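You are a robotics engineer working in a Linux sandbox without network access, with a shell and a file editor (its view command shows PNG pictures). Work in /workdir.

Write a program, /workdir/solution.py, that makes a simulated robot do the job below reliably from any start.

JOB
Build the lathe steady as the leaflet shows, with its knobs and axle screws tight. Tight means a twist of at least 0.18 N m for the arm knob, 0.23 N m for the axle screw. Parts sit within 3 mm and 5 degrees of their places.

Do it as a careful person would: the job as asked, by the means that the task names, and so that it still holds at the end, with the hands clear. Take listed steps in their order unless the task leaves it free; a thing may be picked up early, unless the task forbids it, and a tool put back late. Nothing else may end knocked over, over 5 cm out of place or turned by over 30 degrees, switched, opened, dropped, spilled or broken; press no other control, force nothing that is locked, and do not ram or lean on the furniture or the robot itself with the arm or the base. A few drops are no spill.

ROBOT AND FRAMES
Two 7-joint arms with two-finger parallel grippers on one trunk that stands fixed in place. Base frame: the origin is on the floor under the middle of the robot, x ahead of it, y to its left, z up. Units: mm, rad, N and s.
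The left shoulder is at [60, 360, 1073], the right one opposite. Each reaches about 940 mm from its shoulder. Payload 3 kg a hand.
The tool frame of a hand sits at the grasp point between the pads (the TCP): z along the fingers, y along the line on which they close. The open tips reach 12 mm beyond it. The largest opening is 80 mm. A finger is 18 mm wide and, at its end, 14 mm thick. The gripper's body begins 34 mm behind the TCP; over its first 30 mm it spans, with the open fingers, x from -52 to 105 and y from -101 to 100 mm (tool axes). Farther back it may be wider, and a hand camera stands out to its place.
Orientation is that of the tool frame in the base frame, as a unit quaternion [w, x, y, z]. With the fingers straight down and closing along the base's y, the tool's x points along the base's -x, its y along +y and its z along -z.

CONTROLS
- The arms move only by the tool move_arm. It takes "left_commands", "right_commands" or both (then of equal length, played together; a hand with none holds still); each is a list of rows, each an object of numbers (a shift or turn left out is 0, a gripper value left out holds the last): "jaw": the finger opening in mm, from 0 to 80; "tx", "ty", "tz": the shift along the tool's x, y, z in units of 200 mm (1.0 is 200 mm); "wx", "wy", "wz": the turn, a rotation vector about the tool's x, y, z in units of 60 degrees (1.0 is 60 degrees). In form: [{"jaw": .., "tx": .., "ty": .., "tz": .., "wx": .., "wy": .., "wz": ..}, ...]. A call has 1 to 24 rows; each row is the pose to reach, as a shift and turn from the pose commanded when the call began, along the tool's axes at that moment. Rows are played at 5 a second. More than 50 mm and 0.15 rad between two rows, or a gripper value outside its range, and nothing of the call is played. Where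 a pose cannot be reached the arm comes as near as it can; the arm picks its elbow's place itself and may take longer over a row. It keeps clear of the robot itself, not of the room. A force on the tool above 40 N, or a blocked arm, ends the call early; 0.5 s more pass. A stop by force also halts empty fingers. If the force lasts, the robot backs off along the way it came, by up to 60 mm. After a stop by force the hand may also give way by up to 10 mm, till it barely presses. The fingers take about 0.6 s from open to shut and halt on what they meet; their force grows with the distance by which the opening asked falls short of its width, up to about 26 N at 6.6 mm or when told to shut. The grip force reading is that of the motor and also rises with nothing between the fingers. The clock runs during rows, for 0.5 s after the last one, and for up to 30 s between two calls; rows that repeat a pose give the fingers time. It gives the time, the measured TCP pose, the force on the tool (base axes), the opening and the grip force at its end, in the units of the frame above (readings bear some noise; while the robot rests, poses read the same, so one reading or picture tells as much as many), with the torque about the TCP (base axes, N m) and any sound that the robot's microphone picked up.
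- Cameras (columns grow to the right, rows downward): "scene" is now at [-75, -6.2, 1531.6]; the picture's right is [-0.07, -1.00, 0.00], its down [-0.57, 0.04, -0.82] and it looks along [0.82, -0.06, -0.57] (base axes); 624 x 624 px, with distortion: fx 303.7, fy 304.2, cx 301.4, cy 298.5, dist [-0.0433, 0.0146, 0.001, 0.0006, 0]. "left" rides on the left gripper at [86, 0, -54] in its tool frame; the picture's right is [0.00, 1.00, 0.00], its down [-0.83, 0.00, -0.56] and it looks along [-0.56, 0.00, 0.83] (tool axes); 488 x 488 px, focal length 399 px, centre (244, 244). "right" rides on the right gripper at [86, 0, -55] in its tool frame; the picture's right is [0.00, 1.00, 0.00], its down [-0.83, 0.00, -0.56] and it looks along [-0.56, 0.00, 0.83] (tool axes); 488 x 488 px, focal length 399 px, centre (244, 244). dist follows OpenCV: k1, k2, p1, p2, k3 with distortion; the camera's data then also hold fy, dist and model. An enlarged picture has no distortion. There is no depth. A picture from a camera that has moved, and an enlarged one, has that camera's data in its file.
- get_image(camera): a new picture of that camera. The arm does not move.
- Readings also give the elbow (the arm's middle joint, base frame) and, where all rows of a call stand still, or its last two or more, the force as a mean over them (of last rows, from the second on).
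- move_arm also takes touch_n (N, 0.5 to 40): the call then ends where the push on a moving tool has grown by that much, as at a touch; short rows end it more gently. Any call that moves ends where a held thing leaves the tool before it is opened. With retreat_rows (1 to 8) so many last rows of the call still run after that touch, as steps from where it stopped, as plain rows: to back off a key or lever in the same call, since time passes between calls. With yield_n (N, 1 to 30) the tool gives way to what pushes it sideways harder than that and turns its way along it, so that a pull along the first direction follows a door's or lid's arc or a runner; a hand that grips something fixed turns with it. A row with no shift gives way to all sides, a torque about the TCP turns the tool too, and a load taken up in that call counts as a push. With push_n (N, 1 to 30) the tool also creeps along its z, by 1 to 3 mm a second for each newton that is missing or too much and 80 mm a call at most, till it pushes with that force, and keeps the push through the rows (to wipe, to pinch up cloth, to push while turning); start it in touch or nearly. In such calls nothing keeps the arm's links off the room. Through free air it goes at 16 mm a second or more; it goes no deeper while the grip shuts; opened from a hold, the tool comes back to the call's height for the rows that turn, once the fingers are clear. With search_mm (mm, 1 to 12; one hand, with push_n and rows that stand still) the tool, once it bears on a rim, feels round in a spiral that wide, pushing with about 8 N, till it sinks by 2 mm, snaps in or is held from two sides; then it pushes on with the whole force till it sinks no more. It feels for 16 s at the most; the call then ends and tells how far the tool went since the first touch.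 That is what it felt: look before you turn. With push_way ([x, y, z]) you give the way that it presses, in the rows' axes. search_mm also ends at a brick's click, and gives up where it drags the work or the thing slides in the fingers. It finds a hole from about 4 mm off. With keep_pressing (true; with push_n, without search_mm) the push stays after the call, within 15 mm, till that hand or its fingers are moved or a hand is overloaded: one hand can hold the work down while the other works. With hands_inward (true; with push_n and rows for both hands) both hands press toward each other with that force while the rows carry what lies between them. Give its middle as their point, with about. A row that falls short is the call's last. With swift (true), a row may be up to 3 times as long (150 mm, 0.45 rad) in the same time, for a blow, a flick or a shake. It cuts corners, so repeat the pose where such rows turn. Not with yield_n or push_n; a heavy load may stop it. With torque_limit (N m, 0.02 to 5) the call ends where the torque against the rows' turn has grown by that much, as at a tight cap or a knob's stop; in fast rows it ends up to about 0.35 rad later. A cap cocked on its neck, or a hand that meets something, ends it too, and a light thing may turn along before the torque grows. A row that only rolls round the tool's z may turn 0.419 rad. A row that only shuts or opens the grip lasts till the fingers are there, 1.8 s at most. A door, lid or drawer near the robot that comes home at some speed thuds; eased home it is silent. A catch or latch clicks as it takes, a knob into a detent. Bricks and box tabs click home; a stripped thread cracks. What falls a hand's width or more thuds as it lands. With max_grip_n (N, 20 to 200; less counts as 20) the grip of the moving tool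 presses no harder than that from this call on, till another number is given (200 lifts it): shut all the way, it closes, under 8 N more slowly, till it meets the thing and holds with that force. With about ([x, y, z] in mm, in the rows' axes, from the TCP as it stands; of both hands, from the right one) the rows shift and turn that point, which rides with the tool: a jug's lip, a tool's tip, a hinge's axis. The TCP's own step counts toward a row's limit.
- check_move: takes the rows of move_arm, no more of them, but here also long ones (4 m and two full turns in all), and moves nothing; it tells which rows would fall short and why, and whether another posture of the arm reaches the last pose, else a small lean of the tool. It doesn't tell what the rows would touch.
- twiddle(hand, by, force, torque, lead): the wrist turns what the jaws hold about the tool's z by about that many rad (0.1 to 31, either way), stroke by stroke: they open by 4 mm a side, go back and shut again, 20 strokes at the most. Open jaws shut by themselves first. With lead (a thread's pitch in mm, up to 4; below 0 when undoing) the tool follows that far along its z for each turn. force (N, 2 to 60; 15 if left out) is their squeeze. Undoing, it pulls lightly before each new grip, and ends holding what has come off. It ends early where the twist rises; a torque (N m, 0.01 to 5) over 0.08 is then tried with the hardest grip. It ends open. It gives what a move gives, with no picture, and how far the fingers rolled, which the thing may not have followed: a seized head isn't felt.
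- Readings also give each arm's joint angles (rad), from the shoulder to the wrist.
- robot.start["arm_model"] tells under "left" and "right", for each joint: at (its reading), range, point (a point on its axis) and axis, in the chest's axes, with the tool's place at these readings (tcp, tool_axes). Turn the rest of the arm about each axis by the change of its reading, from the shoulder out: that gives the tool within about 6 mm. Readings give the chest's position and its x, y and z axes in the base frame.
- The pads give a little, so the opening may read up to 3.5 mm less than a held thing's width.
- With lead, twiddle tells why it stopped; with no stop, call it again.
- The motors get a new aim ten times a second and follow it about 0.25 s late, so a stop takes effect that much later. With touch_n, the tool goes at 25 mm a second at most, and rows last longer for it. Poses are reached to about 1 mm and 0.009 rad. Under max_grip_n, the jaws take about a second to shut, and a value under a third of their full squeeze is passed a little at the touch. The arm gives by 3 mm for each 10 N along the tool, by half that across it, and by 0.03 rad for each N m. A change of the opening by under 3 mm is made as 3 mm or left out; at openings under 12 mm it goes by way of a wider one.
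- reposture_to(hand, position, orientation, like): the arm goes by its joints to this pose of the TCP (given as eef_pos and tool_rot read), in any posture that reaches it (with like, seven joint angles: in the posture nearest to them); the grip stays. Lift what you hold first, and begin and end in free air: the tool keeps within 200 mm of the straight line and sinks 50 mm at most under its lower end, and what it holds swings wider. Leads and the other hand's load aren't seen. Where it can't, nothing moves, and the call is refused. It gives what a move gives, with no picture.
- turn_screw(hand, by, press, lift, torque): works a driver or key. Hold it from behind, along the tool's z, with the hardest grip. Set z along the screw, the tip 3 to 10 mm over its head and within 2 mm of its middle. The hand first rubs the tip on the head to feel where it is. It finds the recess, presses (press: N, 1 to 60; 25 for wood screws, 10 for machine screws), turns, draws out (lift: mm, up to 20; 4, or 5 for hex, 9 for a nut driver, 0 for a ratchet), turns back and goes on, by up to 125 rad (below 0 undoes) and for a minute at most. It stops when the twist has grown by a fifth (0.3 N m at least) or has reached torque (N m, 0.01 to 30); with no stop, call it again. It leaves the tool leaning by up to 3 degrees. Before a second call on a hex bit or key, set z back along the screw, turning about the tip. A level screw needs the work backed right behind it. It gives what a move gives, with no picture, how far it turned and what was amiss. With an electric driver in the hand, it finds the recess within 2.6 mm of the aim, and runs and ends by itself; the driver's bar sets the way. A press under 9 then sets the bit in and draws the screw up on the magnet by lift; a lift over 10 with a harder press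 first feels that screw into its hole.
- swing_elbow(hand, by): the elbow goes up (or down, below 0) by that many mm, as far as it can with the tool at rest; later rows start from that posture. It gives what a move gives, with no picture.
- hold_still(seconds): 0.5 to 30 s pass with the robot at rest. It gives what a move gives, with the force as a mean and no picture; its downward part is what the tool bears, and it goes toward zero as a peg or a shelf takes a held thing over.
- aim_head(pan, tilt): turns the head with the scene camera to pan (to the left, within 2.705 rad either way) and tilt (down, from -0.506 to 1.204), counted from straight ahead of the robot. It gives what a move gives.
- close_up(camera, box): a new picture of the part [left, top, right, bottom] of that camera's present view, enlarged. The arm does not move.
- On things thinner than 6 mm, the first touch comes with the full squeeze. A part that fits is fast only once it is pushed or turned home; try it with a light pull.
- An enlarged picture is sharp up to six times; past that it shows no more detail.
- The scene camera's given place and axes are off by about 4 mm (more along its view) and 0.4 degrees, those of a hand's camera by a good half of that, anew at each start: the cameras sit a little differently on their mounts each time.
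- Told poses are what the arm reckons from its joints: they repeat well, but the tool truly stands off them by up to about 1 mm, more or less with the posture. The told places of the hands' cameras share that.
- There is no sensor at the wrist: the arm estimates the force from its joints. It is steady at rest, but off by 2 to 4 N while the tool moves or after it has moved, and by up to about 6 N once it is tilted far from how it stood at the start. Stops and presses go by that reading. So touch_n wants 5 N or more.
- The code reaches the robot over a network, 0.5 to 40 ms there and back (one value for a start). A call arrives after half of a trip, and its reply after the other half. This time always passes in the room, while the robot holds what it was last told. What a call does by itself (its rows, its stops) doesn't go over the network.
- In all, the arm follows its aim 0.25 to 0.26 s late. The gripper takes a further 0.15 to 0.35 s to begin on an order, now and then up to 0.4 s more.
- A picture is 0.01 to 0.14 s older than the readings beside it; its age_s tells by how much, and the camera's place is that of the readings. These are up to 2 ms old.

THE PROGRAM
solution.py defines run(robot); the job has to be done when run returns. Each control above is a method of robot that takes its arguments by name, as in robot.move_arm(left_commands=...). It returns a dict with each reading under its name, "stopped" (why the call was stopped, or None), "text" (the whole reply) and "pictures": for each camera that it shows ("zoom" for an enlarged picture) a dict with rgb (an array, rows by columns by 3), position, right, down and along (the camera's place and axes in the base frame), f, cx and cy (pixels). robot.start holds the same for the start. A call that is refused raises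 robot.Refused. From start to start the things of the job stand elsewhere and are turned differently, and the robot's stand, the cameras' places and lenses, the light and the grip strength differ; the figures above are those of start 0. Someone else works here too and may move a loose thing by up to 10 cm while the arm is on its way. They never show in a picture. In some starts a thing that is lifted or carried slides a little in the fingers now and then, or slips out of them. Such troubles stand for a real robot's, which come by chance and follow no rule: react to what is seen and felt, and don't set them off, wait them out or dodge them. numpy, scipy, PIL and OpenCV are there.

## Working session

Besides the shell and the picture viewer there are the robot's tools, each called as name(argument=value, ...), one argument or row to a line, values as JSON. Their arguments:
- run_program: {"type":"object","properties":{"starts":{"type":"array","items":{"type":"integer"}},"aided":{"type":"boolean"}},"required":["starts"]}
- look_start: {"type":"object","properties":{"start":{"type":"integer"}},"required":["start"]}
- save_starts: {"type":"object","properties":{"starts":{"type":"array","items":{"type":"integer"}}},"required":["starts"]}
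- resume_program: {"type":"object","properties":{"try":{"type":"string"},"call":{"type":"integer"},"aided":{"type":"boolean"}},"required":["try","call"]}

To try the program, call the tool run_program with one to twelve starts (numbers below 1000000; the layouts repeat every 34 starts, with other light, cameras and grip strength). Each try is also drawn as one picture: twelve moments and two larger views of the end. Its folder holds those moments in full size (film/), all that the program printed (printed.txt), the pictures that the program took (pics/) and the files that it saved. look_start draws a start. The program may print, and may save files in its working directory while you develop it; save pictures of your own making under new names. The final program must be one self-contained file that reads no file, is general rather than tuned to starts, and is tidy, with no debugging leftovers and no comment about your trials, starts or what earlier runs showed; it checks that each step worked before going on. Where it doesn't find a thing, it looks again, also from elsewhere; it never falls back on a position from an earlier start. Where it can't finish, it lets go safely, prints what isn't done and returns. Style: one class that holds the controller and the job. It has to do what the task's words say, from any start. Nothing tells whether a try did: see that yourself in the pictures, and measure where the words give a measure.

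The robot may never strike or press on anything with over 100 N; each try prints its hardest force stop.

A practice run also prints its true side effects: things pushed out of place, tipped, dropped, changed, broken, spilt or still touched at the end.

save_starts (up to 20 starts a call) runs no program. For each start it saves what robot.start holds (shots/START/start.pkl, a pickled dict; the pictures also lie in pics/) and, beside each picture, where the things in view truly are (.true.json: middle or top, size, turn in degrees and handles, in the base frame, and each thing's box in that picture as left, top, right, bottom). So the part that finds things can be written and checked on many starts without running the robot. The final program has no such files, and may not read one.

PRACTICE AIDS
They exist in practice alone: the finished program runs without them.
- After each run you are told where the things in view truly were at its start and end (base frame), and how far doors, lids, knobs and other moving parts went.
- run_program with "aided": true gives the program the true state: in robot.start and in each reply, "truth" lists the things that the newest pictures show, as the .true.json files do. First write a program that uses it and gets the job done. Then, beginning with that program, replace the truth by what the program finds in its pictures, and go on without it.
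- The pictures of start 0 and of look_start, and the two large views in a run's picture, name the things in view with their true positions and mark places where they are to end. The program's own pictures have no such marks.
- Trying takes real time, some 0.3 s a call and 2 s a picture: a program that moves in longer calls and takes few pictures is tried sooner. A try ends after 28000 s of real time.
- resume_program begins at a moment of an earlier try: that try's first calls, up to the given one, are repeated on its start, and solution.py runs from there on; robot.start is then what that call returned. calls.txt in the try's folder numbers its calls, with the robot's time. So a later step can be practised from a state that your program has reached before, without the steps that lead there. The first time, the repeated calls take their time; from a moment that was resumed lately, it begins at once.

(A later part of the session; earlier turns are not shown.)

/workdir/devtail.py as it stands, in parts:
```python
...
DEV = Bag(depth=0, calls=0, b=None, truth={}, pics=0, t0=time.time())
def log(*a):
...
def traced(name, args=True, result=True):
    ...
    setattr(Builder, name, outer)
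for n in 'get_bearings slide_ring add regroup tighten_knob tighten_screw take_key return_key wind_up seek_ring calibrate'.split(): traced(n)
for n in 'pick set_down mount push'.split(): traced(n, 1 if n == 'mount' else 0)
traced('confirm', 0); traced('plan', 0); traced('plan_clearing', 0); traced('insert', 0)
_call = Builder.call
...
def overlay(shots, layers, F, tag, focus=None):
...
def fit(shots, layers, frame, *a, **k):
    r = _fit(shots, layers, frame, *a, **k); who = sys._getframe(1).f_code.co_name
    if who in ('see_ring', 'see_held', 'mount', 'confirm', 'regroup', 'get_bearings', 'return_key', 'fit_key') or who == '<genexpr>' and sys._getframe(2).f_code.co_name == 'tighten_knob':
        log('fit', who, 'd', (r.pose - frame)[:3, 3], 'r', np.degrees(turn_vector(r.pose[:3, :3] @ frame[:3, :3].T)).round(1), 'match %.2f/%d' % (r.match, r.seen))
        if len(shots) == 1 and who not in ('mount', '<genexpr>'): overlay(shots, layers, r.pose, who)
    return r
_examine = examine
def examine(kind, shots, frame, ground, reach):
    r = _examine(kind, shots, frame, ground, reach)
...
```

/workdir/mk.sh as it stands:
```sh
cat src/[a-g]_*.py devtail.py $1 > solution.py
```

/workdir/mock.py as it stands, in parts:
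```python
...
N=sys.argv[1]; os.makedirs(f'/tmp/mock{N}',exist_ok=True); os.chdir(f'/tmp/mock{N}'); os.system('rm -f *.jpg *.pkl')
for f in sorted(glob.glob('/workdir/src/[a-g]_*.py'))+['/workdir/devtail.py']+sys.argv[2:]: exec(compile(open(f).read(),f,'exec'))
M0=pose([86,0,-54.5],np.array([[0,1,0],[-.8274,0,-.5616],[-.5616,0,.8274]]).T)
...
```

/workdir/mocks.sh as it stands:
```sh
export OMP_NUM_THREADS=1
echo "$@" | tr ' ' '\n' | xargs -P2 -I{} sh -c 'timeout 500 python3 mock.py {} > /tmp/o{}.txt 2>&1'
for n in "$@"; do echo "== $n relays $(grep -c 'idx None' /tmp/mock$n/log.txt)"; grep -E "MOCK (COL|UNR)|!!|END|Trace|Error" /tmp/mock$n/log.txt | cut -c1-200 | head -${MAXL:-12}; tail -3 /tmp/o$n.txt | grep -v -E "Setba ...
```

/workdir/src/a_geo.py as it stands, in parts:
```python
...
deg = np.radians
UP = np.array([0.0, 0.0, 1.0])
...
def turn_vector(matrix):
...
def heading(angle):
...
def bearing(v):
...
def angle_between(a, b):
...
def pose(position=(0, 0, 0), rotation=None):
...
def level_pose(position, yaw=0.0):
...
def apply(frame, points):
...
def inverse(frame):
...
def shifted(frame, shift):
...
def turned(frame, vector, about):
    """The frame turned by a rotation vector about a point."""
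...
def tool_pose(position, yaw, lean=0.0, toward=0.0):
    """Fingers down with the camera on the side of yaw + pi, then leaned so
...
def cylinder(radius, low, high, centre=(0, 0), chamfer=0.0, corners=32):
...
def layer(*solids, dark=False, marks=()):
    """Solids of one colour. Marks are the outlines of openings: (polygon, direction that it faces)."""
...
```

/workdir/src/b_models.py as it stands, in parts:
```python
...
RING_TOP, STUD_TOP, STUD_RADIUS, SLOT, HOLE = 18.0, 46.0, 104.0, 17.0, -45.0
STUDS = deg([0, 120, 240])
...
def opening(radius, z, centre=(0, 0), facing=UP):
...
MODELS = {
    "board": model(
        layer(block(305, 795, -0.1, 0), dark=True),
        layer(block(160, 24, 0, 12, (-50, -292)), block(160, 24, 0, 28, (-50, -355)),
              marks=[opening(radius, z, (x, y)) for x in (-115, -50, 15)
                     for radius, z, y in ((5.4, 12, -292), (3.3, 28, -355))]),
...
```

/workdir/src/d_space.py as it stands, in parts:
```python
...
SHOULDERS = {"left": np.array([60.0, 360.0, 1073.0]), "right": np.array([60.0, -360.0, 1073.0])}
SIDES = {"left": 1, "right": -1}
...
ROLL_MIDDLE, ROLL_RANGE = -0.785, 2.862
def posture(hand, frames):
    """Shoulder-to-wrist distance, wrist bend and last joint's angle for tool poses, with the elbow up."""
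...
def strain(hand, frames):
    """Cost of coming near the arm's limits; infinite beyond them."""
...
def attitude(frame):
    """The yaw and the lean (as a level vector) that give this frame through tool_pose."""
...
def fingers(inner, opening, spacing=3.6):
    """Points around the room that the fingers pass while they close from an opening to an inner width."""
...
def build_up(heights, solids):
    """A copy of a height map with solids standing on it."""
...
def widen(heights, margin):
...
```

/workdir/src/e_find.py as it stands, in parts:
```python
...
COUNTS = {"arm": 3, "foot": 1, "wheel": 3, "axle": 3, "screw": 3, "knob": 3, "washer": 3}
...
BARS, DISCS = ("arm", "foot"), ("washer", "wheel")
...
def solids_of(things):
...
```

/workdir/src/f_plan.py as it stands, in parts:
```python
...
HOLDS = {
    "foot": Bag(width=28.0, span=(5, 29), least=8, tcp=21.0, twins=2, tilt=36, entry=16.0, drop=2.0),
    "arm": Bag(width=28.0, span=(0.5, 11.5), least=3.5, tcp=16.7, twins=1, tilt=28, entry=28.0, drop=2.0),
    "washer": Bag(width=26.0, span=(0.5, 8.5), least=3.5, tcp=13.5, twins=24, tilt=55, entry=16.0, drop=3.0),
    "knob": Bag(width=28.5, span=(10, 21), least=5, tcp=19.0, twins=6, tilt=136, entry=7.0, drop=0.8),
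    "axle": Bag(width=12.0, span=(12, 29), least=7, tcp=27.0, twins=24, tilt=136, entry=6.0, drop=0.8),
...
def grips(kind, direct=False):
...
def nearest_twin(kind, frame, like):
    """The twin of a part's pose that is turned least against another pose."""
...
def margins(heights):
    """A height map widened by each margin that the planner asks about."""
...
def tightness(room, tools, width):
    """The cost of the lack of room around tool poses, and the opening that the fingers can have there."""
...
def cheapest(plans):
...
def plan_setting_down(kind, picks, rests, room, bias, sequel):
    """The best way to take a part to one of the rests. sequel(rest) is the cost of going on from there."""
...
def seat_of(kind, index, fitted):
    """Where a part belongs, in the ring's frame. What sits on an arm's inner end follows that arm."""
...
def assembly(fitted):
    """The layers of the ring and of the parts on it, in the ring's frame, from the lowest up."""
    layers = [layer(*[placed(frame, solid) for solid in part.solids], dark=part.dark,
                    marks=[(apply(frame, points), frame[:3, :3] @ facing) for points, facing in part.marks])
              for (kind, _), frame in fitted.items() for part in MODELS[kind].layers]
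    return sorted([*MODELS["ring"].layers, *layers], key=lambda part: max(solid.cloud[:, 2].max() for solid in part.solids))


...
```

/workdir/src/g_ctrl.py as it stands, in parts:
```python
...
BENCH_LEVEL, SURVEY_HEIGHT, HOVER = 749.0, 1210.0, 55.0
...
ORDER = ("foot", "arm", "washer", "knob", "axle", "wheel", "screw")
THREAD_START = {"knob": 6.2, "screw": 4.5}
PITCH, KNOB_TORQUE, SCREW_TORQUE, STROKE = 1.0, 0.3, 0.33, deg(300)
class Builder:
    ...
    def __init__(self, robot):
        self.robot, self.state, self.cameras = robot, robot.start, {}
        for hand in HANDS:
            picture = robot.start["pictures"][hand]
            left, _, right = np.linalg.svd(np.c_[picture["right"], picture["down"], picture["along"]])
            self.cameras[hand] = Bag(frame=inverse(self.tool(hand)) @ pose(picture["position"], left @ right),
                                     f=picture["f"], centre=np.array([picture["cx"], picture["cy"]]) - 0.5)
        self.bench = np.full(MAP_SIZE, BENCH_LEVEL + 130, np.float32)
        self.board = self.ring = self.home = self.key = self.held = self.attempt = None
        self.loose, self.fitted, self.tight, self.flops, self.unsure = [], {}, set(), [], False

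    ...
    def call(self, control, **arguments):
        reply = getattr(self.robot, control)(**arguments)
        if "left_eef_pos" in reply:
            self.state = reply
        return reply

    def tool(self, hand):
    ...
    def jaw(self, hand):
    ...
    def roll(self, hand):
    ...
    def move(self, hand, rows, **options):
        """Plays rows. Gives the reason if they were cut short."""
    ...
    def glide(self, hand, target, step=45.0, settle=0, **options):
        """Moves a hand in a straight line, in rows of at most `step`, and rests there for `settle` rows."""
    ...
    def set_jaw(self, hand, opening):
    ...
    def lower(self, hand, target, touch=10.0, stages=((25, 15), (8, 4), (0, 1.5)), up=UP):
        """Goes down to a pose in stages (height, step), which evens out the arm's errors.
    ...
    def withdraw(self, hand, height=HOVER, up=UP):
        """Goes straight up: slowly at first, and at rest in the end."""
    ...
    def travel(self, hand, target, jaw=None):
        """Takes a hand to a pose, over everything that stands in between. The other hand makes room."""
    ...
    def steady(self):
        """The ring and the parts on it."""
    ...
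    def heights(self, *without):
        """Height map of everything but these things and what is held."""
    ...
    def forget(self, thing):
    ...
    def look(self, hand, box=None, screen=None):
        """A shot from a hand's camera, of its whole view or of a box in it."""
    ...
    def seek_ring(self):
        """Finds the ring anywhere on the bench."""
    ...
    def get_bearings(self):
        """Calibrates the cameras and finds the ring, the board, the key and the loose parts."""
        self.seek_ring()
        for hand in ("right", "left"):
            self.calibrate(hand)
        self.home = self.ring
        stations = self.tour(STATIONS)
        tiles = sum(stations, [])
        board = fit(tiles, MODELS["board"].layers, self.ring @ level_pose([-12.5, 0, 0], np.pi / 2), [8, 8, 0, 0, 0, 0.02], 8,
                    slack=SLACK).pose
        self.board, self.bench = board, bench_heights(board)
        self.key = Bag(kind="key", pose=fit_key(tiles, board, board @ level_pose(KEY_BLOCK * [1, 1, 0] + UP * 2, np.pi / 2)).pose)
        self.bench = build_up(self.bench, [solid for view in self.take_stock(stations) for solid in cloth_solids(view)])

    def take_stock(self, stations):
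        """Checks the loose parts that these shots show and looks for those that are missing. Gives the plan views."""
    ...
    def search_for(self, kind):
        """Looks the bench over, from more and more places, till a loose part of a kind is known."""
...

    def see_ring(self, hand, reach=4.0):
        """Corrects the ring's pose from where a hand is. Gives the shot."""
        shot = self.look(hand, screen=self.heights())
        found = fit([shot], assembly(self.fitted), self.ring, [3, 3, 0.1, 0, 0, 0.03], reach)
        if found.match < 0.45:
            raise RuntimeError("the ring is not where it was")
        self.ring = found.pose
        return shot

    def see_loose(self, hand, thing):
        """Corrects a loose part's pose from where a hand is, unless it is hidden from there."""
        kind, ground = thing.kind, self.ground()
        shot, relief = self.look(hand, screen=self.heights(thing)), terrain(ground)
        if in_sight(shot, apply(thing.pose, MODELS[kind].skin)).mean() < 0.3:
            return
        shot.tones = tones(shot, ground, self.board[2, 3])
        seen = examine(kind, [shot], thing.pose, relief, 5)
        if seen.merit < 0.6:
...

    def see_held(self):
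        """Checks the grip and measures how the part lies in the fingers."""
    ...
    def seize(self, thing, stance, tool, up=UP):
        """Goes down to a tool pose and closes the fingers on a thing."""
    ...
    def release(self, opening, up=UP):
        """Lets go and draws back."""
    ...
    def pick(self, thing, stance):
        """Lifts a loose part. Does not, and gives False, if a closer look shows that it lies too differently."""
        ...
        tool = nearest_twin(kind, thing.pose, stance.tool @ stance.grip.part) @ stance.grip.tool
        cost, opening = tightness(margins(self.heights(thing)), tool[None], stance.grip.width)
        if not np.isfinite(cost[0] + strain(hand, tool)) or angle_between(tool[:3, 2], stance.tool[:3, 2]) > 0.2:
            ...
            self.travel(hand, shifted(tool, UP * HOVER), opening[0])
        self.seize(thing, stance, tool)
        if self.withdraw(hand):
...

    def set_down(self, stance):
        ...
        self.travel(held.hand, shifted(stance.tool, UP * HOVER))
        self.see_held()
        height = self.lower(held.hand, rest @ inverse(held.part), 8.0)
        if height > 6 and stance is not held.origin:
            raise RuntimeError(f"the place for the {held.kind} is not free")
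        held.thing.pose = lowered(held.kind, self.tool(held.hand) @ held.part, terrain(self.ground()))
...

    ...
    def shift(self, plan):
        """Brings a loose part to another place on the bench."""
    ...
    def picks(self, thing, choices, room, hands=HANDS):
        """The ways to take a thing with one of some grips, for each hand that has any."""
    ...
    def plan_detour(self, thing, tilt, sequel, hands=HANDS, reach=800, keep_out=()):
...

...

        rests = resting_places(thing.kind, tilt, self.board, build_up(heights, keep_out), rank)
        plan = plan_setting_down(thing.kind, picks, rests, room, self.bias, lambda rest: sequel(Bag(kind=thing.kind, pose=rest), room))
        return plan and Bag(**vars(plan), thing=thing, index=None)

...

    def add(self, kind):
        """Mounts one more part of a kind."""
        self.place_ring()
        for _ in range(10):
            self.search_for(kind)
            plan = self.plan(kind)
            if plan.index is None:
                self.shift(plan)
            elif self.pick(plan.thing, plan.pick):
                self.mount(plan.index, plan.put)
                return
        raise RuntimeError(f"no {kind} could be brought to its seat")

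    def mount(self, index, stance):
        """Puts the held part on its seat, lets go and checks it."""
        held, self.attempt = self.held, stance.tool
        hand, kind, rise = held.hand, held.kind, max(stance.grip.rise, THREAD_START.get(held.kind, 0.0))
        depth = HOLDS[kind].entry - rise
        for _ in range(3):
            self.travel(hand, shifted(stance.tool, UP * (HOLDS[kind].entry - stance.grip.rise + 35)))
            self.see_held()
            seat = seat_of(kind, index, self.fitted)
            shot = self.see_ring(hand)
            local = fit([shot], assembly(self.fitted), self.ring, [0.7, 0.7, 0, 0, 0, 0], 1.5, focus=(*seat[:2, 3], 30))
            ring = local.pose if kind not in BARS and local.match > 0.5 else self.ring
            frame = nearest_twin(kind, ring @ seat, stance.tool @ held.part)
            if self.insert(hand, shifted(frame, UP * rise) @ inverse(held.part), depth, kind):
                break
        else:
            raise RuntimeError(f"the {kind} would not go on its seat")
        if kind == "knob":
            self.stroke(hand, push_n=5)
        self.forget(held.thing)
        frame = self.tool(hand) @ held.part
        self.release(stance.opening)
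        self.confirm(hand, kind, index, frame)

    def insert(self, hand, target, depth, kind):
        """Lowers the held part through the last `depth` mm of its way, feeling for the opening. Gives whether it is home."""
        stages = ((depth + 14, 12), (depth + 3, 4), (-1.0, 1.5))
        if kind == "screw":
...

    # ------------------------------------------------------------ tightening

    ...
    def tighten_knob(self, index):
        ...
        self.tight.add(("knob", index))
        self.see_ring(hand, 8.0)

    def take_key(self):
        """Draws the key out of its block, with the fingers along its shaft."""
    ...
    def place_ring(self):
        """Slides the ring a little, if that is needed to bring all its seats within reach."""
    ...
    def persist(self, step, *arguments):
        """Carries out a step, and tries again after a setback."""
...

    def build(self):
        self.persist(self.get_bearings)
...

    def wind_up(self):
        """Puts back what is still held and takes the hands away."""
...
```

```bash
cd /workdir
python3 - <<'E'
import re
p='/workdir/src/g_ctrl.py'; s=open(p).read()
def sub(a,b):
    global s
    assert s.count(a)==1,(s.count(a),a); s=s.replace(a,b)
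def between(a,b,new):
    global s
    i=s.index(a); j=s.index(b,i); s=s[:i]+new+s[j:]
between('    def see_ring(','    def see_loose(','''    def see_ring(self, hand):
        """Corrects the ring's pose from where a hand is; it may have been turned about that hand. Gives the shot."""
        shot, layers = self.look(hand, screen=self.heights()), assembly(self.fitted)
        best = fit([shot], layers, self.ring, [3, 3, 0.1, 0, 0, 0.03], 4)
        for pivot, angles, enough in ((best.pose, (3, -3), 0.8), (self.tool(hand), sorted(range(-27, 28, 3), key=abs), 0.68)):
            for angle in angles:
                if best.match < enough:
                    start = turned(self.ring if len(angles) > 2 else pivot, UP * deg(angle), pivot[:3, 3])
                    found = fit([shot], layers, start, [3, 3, 0.1, 0, 0, 0.03], 4 if len(angles) == 2 else 9)
                    best = found if found.match > best.match + 0.04 else best
        if best.match < 0.45:
            raise RuntimeError("the ring is not where it was")
        self.ring = best.pose
        return shot

    def see_seated(self, hand, kind, index):
        """Corrects the poses of the ring and of a part on it from where a hand is. Gives whether the part is there."""
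        shot, shape = self.see_ring(hand), MODELS[kind]
        others = {key: frame for key, frame in self.fitted.items() if key != (kind, index)}
        shot.screen = build_up(self.bench, solids_of(Bag(kind=key[0], pose=self.ring @ frame) for key, frame in others.items()
                                                     if key[1] != index))
        expected = self.seat_in(shot, kind, index) @ self.fitted[kind, index]
        doubt = [0.5, 0.5, 2, 0, 0, 0.15] if kind in THREAD_START else [3, 3, 0.1, 0, 0, 0.1]
        starts = {"knob": [level_pose(UP * z, deg(spin)) for spin in (0, 20, 40) for z in (0, 3)],
                  "arm": [pose([x, 0, 0]) for x in (0, -6, 6)]}.get(kind, [np.eye(4)])
        found = max((fit([shot], shape.layers, expected @ start, doubt, 3, shape.middle) for start in starts),
                    key=lambda found: found.match)
        offset = (inverse(expected) @ found.pose)[:3, 3]
        if found.match < 0.45 or np.hypot(offset[0] * (kind != "arm"), offset[1]) > 2:
            return False
        if kind in ("arm", *THREAD_START):
            moved = self.fitted[kind, index] @ inverse(expected) @ found.pose
            self.fitted[kind, index] = moved if kind == "arm" else level_pose(
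                np.r_[self.fitted[kind, index][:2, 3], moved[2, 3]], bearing(moved[:3, 0]))
        return True

    def seat_in(self, shot, kind, index):
        """The ring's pose as the surroundings of one seat show it."""
        focus = (*seat_of(kind, index, self.fitted)[:2, 3], 60 if kind in BARS else 30)
        found = fit([shot], assembly(self.fitted), self.ring, [0.7, 0.7, 0, 0, 0, 0], 1.5, focus=focus)
        return found.pose if found.match > 0.5 and found.seen > 30 else self.ring

''')
between('    def add(self','    def take_key(','''    def add(self, kind):
        """Mounts one more part of a kind."""
        for _ in range(10):
            if sum(key[0] == kind for key in self.fitted) == COUNTS[kind]:
                return
            self.place_ring()
            self.search_for(kind)
            plan = self.plan(kind)
            if plan.index is None:
                self.shift(plan)
            elif self.pick(plan.thing, plan.pick):
                self.mount(plan.index, plan.put)
                return
        raise RuntimeError(f"no {kind} could be brought to its seat")

    def mount(self, index, stance):
        """Puts the held part on its seat, lets go and checks it."""
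        held, self.attempt = self.held, stance.tool
        hand, kind, rise = held.hand, held.kind, max(stance.grip.rise, THREAD_START.get(held.kind, 0.0))
        hover = shifted(stance.tool, UP * (HOLDS[kind].entry - stance.grip.rise + 35))
        if kind in BARS:  # a bar hides its own seat, which is therefore seen from one side
            hover = min((hover @ pose([0, side, 0]) for side in (55, -55)), key=lambda tool: posture(hand, tool)[0])
        for _ in range(3):
            self.travel(hand, hover)
            self.see_held()
            seat = self.seat_in(self.see_ring(hand), kind, index) @ seat_of(kind, index, self.fitted)
            frame = nearest_twin(kind, seat, stance.tool @ held.part)
            if self.insert(hand, shifted(frame, UP * rise) @ inverse(held.part), HOLDS[kind].entry - rise, kind):
                break
            self.withdraw(hand, hover[2, 3] - self.tool(hand)[2, 3])
        else:
            raise RuntimeError(f"the {kind} would not go on its seat")
        if kind == "knob":
            self.stroke(hand, push_n=5)
        self.forget(held.thing)
        seat = shifted(seat_of(kind, index, self.fitted), UP * THREAD_START.get(kind, 0.0))
        self.fitted[kind, index] = nearest_twin(kind, seat, inverse(self.ring) @ self.tool(hand) @ held.part)
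        self.unchecked = hand, kind, index
        self.release(stance.opening)
        self.confirm(*self.unchecked)

    def insert(self, hand, target, depth, kind):
        """Lowers the held part through the last `depth` mm of its way, feeling for the opening. Gives whether it is home."""
        stages = ((depth + 14, 12), (depth + 3, 4), (-0.5, 1.5))
        if kind == "screw":
            sideways = heading(bearing(target[:3, 2]))
            for offset in (0, 2, -2, 4, -4):
                if self.lower(hand, shifted(target, sideways * offset), 6.0, stages[offset != 0:]) < depth - 4:
                    return True
                self.glide(hand, shifted(self.tool(hand), UP * 10), 5)
            return False
        height, push = self.lower(hand, target, 8.0, stages), 15 if kind == "foot" else 8
        if max(2.2, depth - 3) < height < depth + 3:
            self.move(hand, [{}] * 3, push_n=push, search_mm=3)
        elif 1.2 < height < depth - 3:
            self.move(hand, [{"wz": angle / 60} for angle in (1, 2, 2, 0, -2, -2, 0, 0, 0)], push_n=push)
        return (self.tool(hand) - target)[2, 3] < 2.2

    def confirm(self, hand, kind, index):
        """Looks, if need be from several sides, whether a part sits on its seat."""
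        above = apply(self.ring @ self.fitted[kind, index], UP * (MODELS[kind].height + 60))
        views = [tool_pose(above, bearing(above - SHOULDERS[hand]) + deg(yaw)) for yaw in (45, -45, 120, -120)]
        for view in [None] * (np.linalg.norm(self.tool(hand)[:3, 3] - above) < 70) + views:
            if view is not None:
                self.travel(hand, view, 70)
            if self.see_seated(hand, kind, index):
                self.unchecked = None
                return
        self.unchecked = None
        del self.fitted[kind, index]
        raise RuntimeError(f"the {kind} does not sit on its seat")

    def grip_seated(self, kind, index, choices):
        """Closes a hand on a part that sits on the ring. Gives the stance."""
        thing = Bag(kind=kind, pose=self.ring @ self.fitted[kind, index])
        others = [other for other in self.steady() if not np.array_equal(other.pose, thing.pose)]
        room = margins(build_up(self.bench, solids_of(others + self.loose)))
        stance = cheapest(pick for picks in self.picks(thing, choices, room).values() for pick in picks.values())
        if not stance:
            raise RuntimeError(f"the {kind} on the ring is out of reach")
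        self.travel(stance.hand, shifted(stance.tool, UP * HOVER), stance.opening)
        self.confirm(stance.hand, kind, index)
        frame = nearest_twin(kind, self.ring @ self.fitted[kind, index], stance.tool @ stance.grip.part)
        if np.linalg.norm((self.tool(stance.hand) - stance.tool)[:3, :3]) > 0.1:
            self.travel(stance.hand, shifted(stance.tool, UP * HOVER), stance.opening)
        self.seize(thing, stance, frame @ stance.grip.tool)
        self.held = None
        return stance

    def centre_arm(self, index):
        """Slides an arm along its slot till the stud is in the middle."""
        seat = seat_of("arm", index, self.fitted)
        for _ in range(4):
            if abs((inverse(seat) @ self.fitted["arm", index])[0, 3]) < 1.3:
                return
            stance = self.grip_seated("arm", index, grips("arm", True))
            way = self.ring[:3, :3] @ (seat - self.fitted["arm", index])[:3, 3]
            self.lower(stance.hand, shifted(self.tool(stance.hand), way), 8.0, ((2, 1), (0, 0.7)))
            self.fitted["arm", index] = seat
            self.set_jaw(stance.hand, stance.opening)
            self.withdraw(stance.hand)
            self.confirm(stance.hand, "arm", index)
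        raise RuntimeError("the arm will not stay in the middle of its slot")

    # ------------------------------------------------------------ tightening

    def stroke(self, hand, step=0.4, **options):
        """Turns the held knob clockwise for as far as the wrist goes. Gives the reason if it was stopped."""
        angle = max(0.05, SIDES[hand] * (self.roll(hand) - ROLL_MIDDLE) + STROKE / 2)
        turns = np.linspace(0, angle, min(24, int(np.ceil(angle / step))) + 1)[1:]
        rows = [{"wz": float(a / deg(60)), "tz": float(PITCH * a / (2 * np.pi) / 200)} for a in turns]
        return self.move(hand, rows, **options)

    def tighten_knob(self, index):
        """Runs a knob down in long strokes till the twist rises, then has it drawn tight."""
        seat = seat_of("knob", index, self.fitted)
        stance = self.grip_seated("knob", index, grips("knob", True)[:1])
        hand, rise, tight = stance.hand, (self.fitted["knob", index] - seat)[2, 3], False
        spot = apply(self.ring @ seat, stance.grip.tool[:3, 3])
        try:
            for _ in range(16):
                before = self.roll(hand)
                stopped = self.stroke(hand, 0.4 if rise > 2 else 0.25, torque_limit=0.26 if rise > 2 else 0.18)
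                rise = max(0.0, rise - PITCH * abs(self.roll(hand) - before) / (2 * np.pi))
                if stopped:
                    reply = self.call("twiddle", hand=hand, by=0.8, torque=KNOB_TORQUE, lead=PITCH)
                    tight = "torque asked" in (reply["stopped"] or "")
                    if tight:
                        break
                self.set_jaw(hand, stance.opening)
                back = deg(60) * np.floor((ROLL_RANGE - 0.1 - SIDES[hand] * (self.roll(hand) - ROLL_MIDDLE)) / deg(60))
                yaw = attitude(self.tool(hand))[0]
                self.move(hand, [{"wz": float(-a / deg(60))} for a in np.linspace(0, back, int(back / 0.4) + 2)[1:]])
                self.glide(hand, tool_pose(spot + UP * rise, yaw + back))
                self.set_jaw(hand, 0)
        finally:
            self.fitted["knob", index] = shifted(seat, UP * rise * (not tight))
            self.set_jaw(hand, stance.opening)
            self.withdraw(hand)
        if not tight:
            raise RuntimeError("the knob did not draw tight")
        self.tight.add(("knob", index))
        self.confirm(hand, "knob", index)
        if (self.fitted["knob", index] - seat)[2, 3] > 2:
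            self.tight.remove(("knob", index))
            raise RuntimeError("the knob is not down on its washer")

''')
sub('''        self.board = self.ring = self.home = self.key = self.held = self.attempt = None
''','''        self.board = self.ring = self.home = self.key = self.held = self.attempt = self.unchecked = None
''')
sub('''            self.see_held()
            self.see_ring(hand, 8.0)
            head = apply(self.ring @ self.fitted["screw", index], UP * MODELS["screw"].height)
''','''            self.see_held()
            ring = self.seat_in(self.see_ring(hand), "screw", index)
            head = apply(ring @ self.fitted["screw", index], UP * MODELS["screw"].height)
''')
sub('''        self.see_ring(hand, 8.0)
        if stopped:''','''        self.see_ring(hand)
        if stopped:''')
sub('''            self.seek_ring()
        self.take_stock(stations)
''','''            self.seek_ring()
        if self.unchecked:
            self.confirm(*self.unchecked)
        self.take_stock(stations)
''')
between('    def build(self','    def wind_up(','''    def next_step(self):
        """The first step of the leaflet that is still to do, with its arguments."""
        for kind, index in self.fitted:
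            if kind == "arm" and ("washer", index) not in self.fitted and abs(self.slot_offset(index)) > 1.3:
                return self.centre_arm, index
            if kind == "knob" and (kind, index) not in self.tight:
                return self.tighten_knob, index
        for kind in ORDER:
            if sum(key[0] == kind for key in self.fitted) < COUNTS[kind]:
                return self.add, kind
        for index in range(len(STUDS)):
            if ("screw", index) not in self.tight:
                return self.tighten_screw, index
        return (self.return_key,) if self.held else None

    def build(self):
        self.persist(self.get_bearings)
        for _ in range(60):
            if self.next_step():
                self.persist(self.advance)

    def advance(self):
        step, *arguments = self.next_step()
        step(*arguments)

''')
between('    def centre_arm(','    # ------------------------------------------------------------ tightening','''    def slot_offset(self, index):
        """How far an arm stands along its slot from where it belongs."""
        return (inverse(seat_of("arm", index, self.fitted)) @ self.fitted["arm", index])[0, 3]

    def centre_arm(self, index):
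        """Slides an arm along its slot till the stud is in the middle."""
        stance = self.grip_seated("arm", index, grips("arm", True))
        way = -self.slot_offset(index) * (self.ring @ self.fitted["arm", index])[:3, 0]
        self.lower(stance.hand, shifted(self.tool(stance.hand), way), 8.0, ((2, 1), (0, 0.7)))
        self.fitted["arm", index] = seat_of("arm", index, self.fitted)
        self.set_jaw(stance.hand, stance.opening)
        self.withdraw(stance.hand)
        self.confirm(stance.hand, "arm", index)

''')
sub('''            if sum(key[0] == kind for key in self.fitted) == COUNTS[kind]:
                return
            self.place_ring()
''','''            self.place_ring()
''')
open(p,'w').write(s)

p='/workdir/src/f_plan.py'; s=open(p).read()
sub('''    return sorted([*MODELS["ring"].layers, *layers], key=lambda part: max(solid.cloud[:, 2].max() for solid in part.solids))
''','''    bare = [RING_TOP + sum(MODELS[kind].height for kind in ("arm", "washer") if (kind, index) in fitted) for index in range(3)]
    pegs = [cylinder(3, low, STUD_TOP, heading(a)[:2] * STUD_RADIUS, 0.8) for a, low in zip(STUDS, bare)]
    layers += [*MODELS["ring"].layers[:2], layer(*pegs, *MODELS["ring"].layers[2].solids[3:])]
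    return sorted(layers, key=lambda part: max(solid.cloud[:, 2].max() for solid in part.solids))
''')
open(p,'w').write(s)

p='/workdir/devtail.py'; s=open(p).read()
sub("'get_bearings slide_ring add regroup","'centre_arm get_bearings slide_ring add regroup")
sub("traced('confirm', 0);","traced('confirm', 0); traced('see_seated', 0);")
between("    if who in ('see_ring'","    return r\n_examine","""    if who == '<genexpr>': who = sys._getframe(2).f_code.co_name
    if who in ('see_ring', 'see_held', 'seat_in', 'see_seated', 'regroup', 'get_bearings', 'return_key', 'fit_key'):
        if who in ('see_ring', 'see_seated'): DEV.fits.append((r, frame, shots, layers)); return r
        log('fit', who, 'd', (r.pose - frame)[:3, 3], 'r', np.degrees(turn_vector(r.pose[:3, :3] @ frame[:3, :3].T)).round(1), 'match %.2f/%d' % (r.match, r.seen))
        if len(shots) == 1 and who != 'seat_in': overlay(shots, layers, r.pose, who)
""")
sub("_examine = examine\n","""DEV.fits = []
def summed(name):
    inner = getattr(Builder, name)
    def outer(self, *a):
        try: return inner(self, *a)
        finally:
            if DEV.fits:
                F = DEV.fits[0][1]; r, _, shots, layers = max(DEV.fits, key=lambda f: f[0].match + 9 * (name == 'see_ring' and f[0].pose is self.ring))
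                log('fit', name, 'd', (r.pose - F)[:3, 3], 'r %.1f' % np.degrees(turn_vector(r.pose[:3, :3] @ F[:3, :3].T))[2], 'match %.2f/%d' % (r.match, r.seen), 'of', ' '.join('%d' % (100 * f[0].match) for f in DEV.fits) if len(DEV.fits) > 1 else '')
                overlay(shots, layers, r.pose, name); DEV.fits = []
    setattr(Builder, name, outer)
summed('see_ring'); summed('see_seated')
_examine = examine
""")
sub(" traced('see_seated', 0);","")
open(p,'w').write(s)
E
cat dev.py; ./mocks.sh 12 16
```

```text
import json, glob, sys, os
from PIL import Image
for f in sorted(glob.glob('/workdir/src/[a-g]_*.py')): exec(compile(open(f).read(),f,'exec'))
def load(f,fingers=True):
    p=json.load(open(f[:-4]+'.json')); rgb=np.array(Image.open(f).convert('RGB'))
    A=np.c_[p['right'],p['down'],p['along']]; U,_,V=np.linalg.svd(A)
    s=Bag(frame=pose(p['position'],U@V),f=p['f'],centre=np.array([p['cx'],p['cy']])-0.5,image=rgb.astype(np.float32),size=np.array(rgb.shape[1::-1]),free=np.ones(rgb.shape[:2],np.uint8),screen=None,rgb=rgb,name=f)
    if fingers and 'zoom' not in f: s.free[345:,:112]=0; s.free[345:,385:]=0
    return s
def draw(shot,layers,frame,im=None,k=1,col=(255,0,255),cover=()):
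    if im is None: im=cv2.resize(np.ascontiguousarray(shot.image.astype(np.uint8)),None,fx=k,fy=k,interpolation=cv2.INTER_CUBIC)
    P,N,D=outline(shot,layers,frame,3)
    for u in project(shot,apply(frame,P)):
        x,y=np.round((u+0.5)*k-0.5).astype(int); im[y:y+1+(k>1),x:x+1+(k>1)]=col
    return im
def sheet(ims,cols,out='/workdir/pics/m.png'):
    h=max(i.shape[0] for i in ims); w=max(i.shape[1] for i in ims); rows=-(-len(ims)//cols)
    M=np.zeros((rows*h,cols*w,3),np.uint8)
    for k,i in enumerate(ims): M[k//cols*h:k//cols*h+i.shape[0],k%cols*w:k%cols*w+i.shape[1]]=i
    Image.fromarray(M).save(out)
== 12 relays 0
  75  112.5    !! confirm TypeError("can't multiply sequence by non-int of type 'numpy.bool'")
  75  112.5 Traceback (most recent call last):
TypeError: can't multiply sequence by non-int of type 'numpy.bool'
  75  112.5 END undone ['arm 1 is not mounted', 'arm 2 is not mounted', 'arm 3 is not mounted', 'washer 1 is not mounted', 'washer 2 is not mounted', 'washer 3 is not mounted', 'knob 1 is not mounted'
    for view in [None] * (np.linalg.norm(self.tool(hand)[:3, 3] - above) < 70) + views:
                ~~~~~~~^~~~~~~~~~~~~~~~~~~~~~~~~~~~~~~~~~~~~~~~~~~~~~~~~~~~~~~
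TypeError: can't multiply sequence by non-int of type 'numpy.bool'
== 16 relays 0
  75  112.1    !! confirm TypeError("can't multiply sequence by non-int of type 'numpy.bool'")
  75  112.1 Traceback (most recent call last):
TypeError: can't multiply sequence by non-int of type 'numpy.bool'
  75  112.1 END undone ['arm 1 is not mounted', 'arm 2 is not mounted', 'arm 3 is not mounted', 'washer 1 is not mounted', 'washer 2 is not mounted', 'washer 3 is not mounted', 'knob 1 is not mounted'
    for view in [None] * (np.linalg.norm(self.tool(hand)[:3, 3] - above) < 70) + views:
                ~~~~~~~^~~~~~~~~~~~~~~~~~~~~~~~~~~~~~~~~~~~~~~~~~~~~~~~~~~~~~~
TypeError: can't multiply sequence by non-int of type 'numpy.bool'
```

```bash
cd /workdir; cat > ed.py <<'E'
"""tiny edit helper: from ed import *; use('src/g_ctrl.py'); sub(a,b); between(a,b,new); save()"""
S={}
def use(p):
    if S: save()
    S['p']='/workdir/'+p; S['s']=open(S['p']).read()
def sub(a,b):
    assert S['s'].count(a)==1,(S['s'].count(a),a); S['s']=S['s'].replace(a,b)
def between(a,b,new):
    s=S['s']; assert s.count(a)==1,(s.count(a),a); i=s.index(a); j=s.index(b,i+1) if b else len(s); S['s']=s[:i]+new+s[j:]
def save(): open(S['p'],'w').write(S['s'])
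E
python3 - <<'E'
from ed import *
use('src/g_ctrl.py')
between('    def confirm(','    def grip_seated(','''    def confirm(self, hand, kind, index):
        """Looks, if need be from several sides, whether a part sits on its seat."""
        above = apply(self.ring @ self.fitted[kind, index], UP * (MODELS[kind].height + 60))
        there = np.linalg.norm(self.tool(hand)[:3, 3] - above) < 70 and self.see_seated(hand, kind, index)
        for yaw in deg([45, -45, 120, -120]):
            if not there:
                self.travel(hand, tool_pose(above, bearing(above - SHOULDERS[hand]) + yaw), 70)
                there = self.see_seated(hand, kind, index)
        self.unchecked = None
        if not there:
            del self.fitted[kind, index]
            self.tight.discard((kind, index))
            raise RuntimeError(f"the {kind} does not sit on its seat")

''')
sub('''        self.tight.add(("knob", index))
        self.confirm(hand, "knob", index)
        if (self.fitted["knob", index] - seat)[2, 3] > 2:
            self.tight.remove(("knob", index))
            raise RuntimeError("the knob is not down on its washer")
''','''        self.tight.add(("knob", index))
        self.confirm(hand, "knob", index)
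        if (self.fitted["knob", index] - seat)[2, 3] > 2.5:
            self.tight.remove(("knob", index))
            raise RuntimeError("the knob is not down on its washer")
''')
save()
E
./mocks.sh 12 16; cut -c1-200 /tmp/mock16/log.txt | sed -n 14,60p
```

```text
== 12 relays 7
 596  916.9   !! pick RuntimeError('the screw is not in the fingers')
 721 1559.2 END undone [] real 106 cpu 104
== 16 relays 12
 198  308.8  !! add RuntimeError('no arm could be brought to its seat')
 790 1678.6 END undone [] real 104 cpu 103
  48   67.3      knob [631 194 760] t0 m0.99; [877 170 760] t0 m0.99; [860 277 760] t0 m0.99;
  48   67.3      washer [773 164 754] t0 m1.00; [821 153 754] t0 m1.00; [592 292 750] t26 m0.85;
  48   67.3 >add foot
  48   67.3  >slide_ring [719.7 -48.1 749.4] tilt0.0>0 yaw-63.2
  52   77.6   fit see_ring d [-0.06 -0.14 -0.06] r -0.0 match 0.98/521 of 
  55   81.9   lower left off [ 0.05  0.04 -0.06] rot 0.0 F [0, 0, 0] str 669
  56   82.8   shut 57
  57   86.3   MOCK drop ring [719.7 -48.  749.3] tilt0.0>-160 yaw-63.2
  60   89.3   fit see_ring d [ 0.04 -0.04 -0.03] r -0.0 match 0.98/520 of 
  60   89.3  <plan PLAN idx 0 cost 3.6 | foot [810.8 253.8 749.4] tilt0.0>-5 yaw-82.3 m0.99 | pick left [813.5 234.  770.4] yaw-82 lean0>174 g(0, 0)[20.  0. 21.] open44 | put left [677.2  80.5 788.3] 
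  62   92.0   seen foot [810.8 253.8 749.4] tilt0.0>-82 yaw-82.3 m0.99 d [-0.06 -0.04  0.  ]
  65   96.3   lower left off [-0.04  0.07  0.08] rot 0.0 F [0, 0, 0] str 682
  66   97.2   shut 27.0
  67   99.3  <pick True 
  67   99.3  >mount 0
  69  103.2   fit see_held d [-0.08 -0.01  0.23] r [-0.  0. -0.] match 0.70/365
  70  103.2   fit see_ring d [ 0.06  0.3  -0.01] r 0.1 match 0.96/139 of 
  70  103.2   fit seat_in d [ 0.01 -0.01  0.  ] r [ 0.  0. -0.] match 0.94/84
  73  109.1    lower left off [-0.   -0.02 -0.47] rot 0.0 F [0, 0, 0] str 594
  73  109.1   <insert True 
  73  109.1   MOCK seat foot [ 0.01  0.08 -0.53] tilt 0.0
  76  112.1    fit see_ring d [-0.02 -0.09  0.01] r -0.0 match 0.99/574 of 
  76  112.1    fit seat_in d [ 0.   -0.02  0.  ] r [ 0.  0. -0.] match 0.97/298
  76  112.1    fit see_seated d [-0.02 -0.01  0.07] r -0.0 match 0.98/327 of 
  76  112.1 >add arm
  76  112.1  <plan PLAN idx 1 cost 5.1 | arm [756.  274.9 749.4] tilt0.0>-14 yaw-90.1 m0.99 | pick left [756.  274.9 766.1] yaw-90 lean0>165 g(0, 0)[ 0.   0.  16.7] open44 | put left [767.4  24.9 784.
  78  116.4   seen arm [755.9 275.  749.4] tilt0.0>-88 yaw-90.1 m0.99 d [-0.1   0.03 -0.  ]
  81  120.5   lower left off [-0.    0.02 -0.02] rot 0.0 F [0, 0, 0] str 621
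  82  121.4   shut 27.0
  83  123.5  <pick True 
  83  123.5  >mount 1
  85  128.6   fit see_held d [ 0.03 -0.02  0.07] r [0. 0. 0.] match 0.84/337
  86  128.6   fit see_ring d [ 0.01  0.03 -0.01] r 0.0 match 0.98/457 of 
  86  128.6   fit seat_in d [-0.01  0.    0.  ] r [ 0.  0. -0.] match 0.99/241
  89  136.1    lower left off [ 0.    0.02 -0.49] rot 0.0 F [0, 0, 0] str 699
  89  136.1   <insert True 
  89  136.1   MOCK seat arm [ 0.05  0.19 -0.62] tilt 0.1
  92  139.1    fit see_ring d [-0.02 -0.03  0.03] r -0.0 match 0.98/624 of 
  92  139.1    fit seat_in d [-0.03 -0.01  0.  ] r [ 0. -0.  0.] match 0.97/452
  92  139.1    fit see_seated d [-0.03 -0.05  0.04] r 0.0 match 0.96/325 of 96 63 63
  92  139.1 >add arm
  92  139.1  <plan PLAN idx 2 cost 4.7 | arm [695.2 275.  749.4] tilt0.0>9 yaw-90.1 m0.99 | pick left [695.2 275.  766.1] yaw-90 lean0>-170 g(0, 0)[ 0.   0.  16.7] open44 | put left [632.9 -43.1 784.1
  94  144.2   seen arm [695.1 275.2 749.4] tilt0.0>-89 yaw-90.1 m0.99 d [-0.14  0.12 -0.  ]
  97  148.3   lower left off [ 0.    0.03 -0.02] rot 0.0 F [0, 0, 0] str 561
  98  149.2   shut 27.0
  99  151.3  <pick True 
  99  151.3  >mount 2
```

```bash
cd /workdir; ./mk.sh && python3 -c "import ast;ast.parse(open('solution.py').read())" && tail -3 solution.py; grep -E "plan|pick|!!" /tmp/mock16/log.txt | awk '$1>100 && $1<230' | cut -c1-330
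```

```text
    except Exception: log(traceback.format_exc()); raise
    finally:
        log('END undone', DEV.b.undone(), 'real %.0f' % (time.time() - DEV.t0), 'cpu %.0f' % time.process_time())
 108  165.1  <plan PLAN idx None cost 17.1 | arm [693.5 395.4 740.4] tilt0.0>16 yaw4.2 m0.98 | pick left [714.4 396.9 756.2] yaw4 lean27>-175 g(-27, 0)[21.   0.  15.8] open44 | put left [683.3 155.9 767.2] yaw29 lean27>-150 g(-27, 0)[21.   0.  15.8] open44 
 116  178.8  <pick True 
 123  188.0  <plan PLAN idx 0 cost 11.9 | arm [665.2 145.4 749.4] tilt0.0>122 yaw30.0 m0.98 | pick right [651.3 137.4 767.6] yaw29 lean0>-57 g(0, 0)[-16.    0.   18.2] open33 | put right [ 751.6 -111.3  785.6] yaw-63 lean0>159 g(0, 0)[-16.    0.   18.2] open44 
 126  194.6  <pick False 
 126  194.6  <plan PLAN idx None cost 18.0 | arm [664.9 145.3 749.4] tilt0.0>29 yaw30.0 m0.98 | pick left [683.1 155.8 765.2] yaw30 lean27>-149 g(-27, 0)[21.   0.  15.8] open44 | put left [683.3 155.9 767.2] yaw29 lean27>-150 g(-27, 0)[21.   0.  15.8] open44 
 134  208.3  <pick True 
 141  216.5  <plan PLAN idx 0 cost 11.9 | arm [665.2 145.5 749.4] tilt0.0>19 yaw30.0 m0.98 | pick right [651.4 137.5 767.6] yaw29 lean0>-160 g(0, 0)[-16.    0.   18.2] open33 | put right [ 751.6 -111.3  785.6] yaw-63 lean0>159 g(0, 0)[-16.    0.   18.2] open44 
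 144  223.1  <pick False 
 144  223.1  <plan PLAN idx None cost 18.0 | arm [664.9 145.3 749.4] tilt0.0>31 yaw30.0 m0.98 | pick left [683.1 155.8 765.2] yaw30 lean27>-149 g(-27, 0)[21.   0.  15.8] open44 | put left [683.3 155.9 767.2] yaw29 lean27>-150 g(-27, 0)[21.   0.  15.8] open44 
 152  237.0  <pick True 
 159  245.2  <plan PLAN idx 0 cost 11.9 | arm [665.1 145.4 749.4] tilt0.0>164 yaw30.0 m0.98 | pick right [651.3 137.4 767.6] yaw30 lean0>-15 g(0, 0)[-16.    0.   18.2] open33 | put right [ 751.6 -111.3  785.6] yaw-63 lean0>159 g(0, 0)[-16.    0.   18.2] open44 
 162  251.8  <pick False 
 162  251.8  <plan PLAN idx None cost 18.0 | arm [665.  145.3 749.4] tilt0.0>30 yaw30.0 m0.98 | pick left [683.1 155.8 765.2] yaw30 lean27>-149 g(-27, 0)[21.   0.  15.8] open44 | put left [683.3 155.9 767.2] yaw29 lean27>-150 g(-27, 0)[21.   0.  15.8] open44 
 170  265.5  <pick True 
 177  273.7  <plan PLAN idx 0 cost 11.9 | arm [665.1 145.4 749.4] tilt0.0>107 yaw30.0 m0.98 | pick right [651.2 137.4 767.6] yaw30 lean0>-72 g(0, 0)[-16.    0.   18.2] open33 | put right [ 751.6 -111.3  785.6] yaw-63 lean0>159 g(0, 0)[-16.    0.   18.2] open44 
 180  280.3  <pick False 
 180  280.3  <plan PLAN idx None cost 18.0 | arm [664.9 145.3 749.4] tilt0.0>29 yaw30.0 m0.98 | pick left [683.  155.8 765.2] yaw30 lean27>-149 g(-27, 0)[21.   0.  15.8] open44 | put left [683.3 155.9 767.2] yaw29 lean27>-150 g(-27, 0)[21.   0.  15.8] open44 
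 188  294.0  <pick True 
 195  302.2  <plan PLAN idx 0 cost 11.9 | arm [665.1 145.5 749.4] tilt0.0>-79 yaw30.0 m0.98 | pick right [651.3 137.5 767.6] yaw29 lean0>100 g(0, 0)[-16.    0.   18.2] open33 | put right [ 751.6 -111.3  785.6] yaw-63 lean0>159 g(0, 0)[-16.    0.   18.2] open44 
 198  308.8  <pick False 
 198  308.8  !! add RuntimeError('no arm could be brought to its seat')
 219  336.3  <plan PLAN idx 0 cost 12.2 | arm [665.  145.3 749.4] tilt0.0>-49 yaw30.0 m0.99 | pick right [651.2 137.3 767.6] yaw-150 lean0>130 g(0, 180)[-16.    0.   18.2] open33 | put right [ 751.8 -111.4  785.6] yaw116 lean0>113 g(0, 180)[-16.    0.   18.2] open44 
 226  346.3  <pick True 
```

```bash
cd /workdir; python3 - <<'E'
from ed import *
use('src/g_ctrl.py')
between('''        cost, opening = tightness(margins(self.heights(thing)), tool[None]''','''        self.seize(thing, stance, tool)''','''        if np.abs(apply(tool, fingers(0, 40, 99)) - apply(stance.tool, fingers(0, 40, 99))).max() > 1.5:
            cost, opening = tightness(margins(self.heights(thing)), tool[None], stance.grip.width)
            if not np.isfinite(cost[0] + strain(hand, tool)) or angle_between(tool[:3, 2], stance.tool[:3, 2]) > 0.2:
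                return False
            stance.opening = opening[0]
        if abs(stance.opening - self.jaw(hand)) > 2 or np.linalg.norm((tool - stance.tool)[:3]) > 4:
            self.travel(hand, shifted(tool, UP * HOVER), stance.opening)
''')
sub('''        plan = plan_setting_down(thing.kind, picks, rests, room, self.bias, lambda rest: sequel(Bag(kind=thing.kind, pose=rest), room))
''','''        ample = margins(widen(heights, 2))
        plan = plan_setting_down(thing.kind, picks, rests, room, self.bias, lambda rest: sequel(Bag(kind=thing.kind, pose=rest), ample))
''')
save()
E
./mk.sh; MAXL=8 ./mocks.sh 16 13 11 17
```

```text
== 16 relays 7
 692 1528.6 END undone [] real 90 cpu 90
== 13 relays 10
 588  925.0   MOCK COLLISION -4.2 [ 590.7 -346.   759. ] yaw-20 lean47>-4
 752 1638.1 END undone [] real 105 cpu 103
== 11 relays 9
 558  877.8   !! plan RuntimeError('no wheel can be taken as it lies')
 625  973.0   !! plan RuntimeError('no screw can be taken as it lies')
 642 1000.9   !! plan RuntimeError('no screw can be taken as it lies')
 658 1026.9   !! plan RuntimeError('no screw can be taken as it lies')
 674 1052.9   !! plan RuntimeError('no screw can be taken as it lies')
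 690 1078.9   !! plan RuntimeError('no screw can be taken as it lies')
 706 1104.9   !! plan RuntimeError('no screw can be taken as it lies')
 709 1112.4 END undone ['screw 2 is not mounted', 'screw 3 is not mounted', 'screw 1 is not tight'] real 121 cpu 119
== 17 relays 3
 205  307.0   !! plan RuntimeError('no washer can be taken as it lies')
 221  331.8   !! plan RuntimeError('no washer can be taken as it lies')
 237  357.8   !! plan RuntimeError('no washer can be taken as it lies')
 253  383.8   !! plan RuntimeError('no washer can be taken as it lies')
 269  409.8   !! plan RuntimeError('no washer can be taken as it lies')
 285  435.8   !! plan RuntimeError('no washer can be taken as it lies')
 288  443.3 END undone ['washer 3 is not mounted', 'knob 1 is not mounted', 'knob 2 is not mounted', 'knob 3 is not mounted', 'axle 1 is not mounted', 'axle 2 is not mounted', 'axle 3 is not mounted',
```

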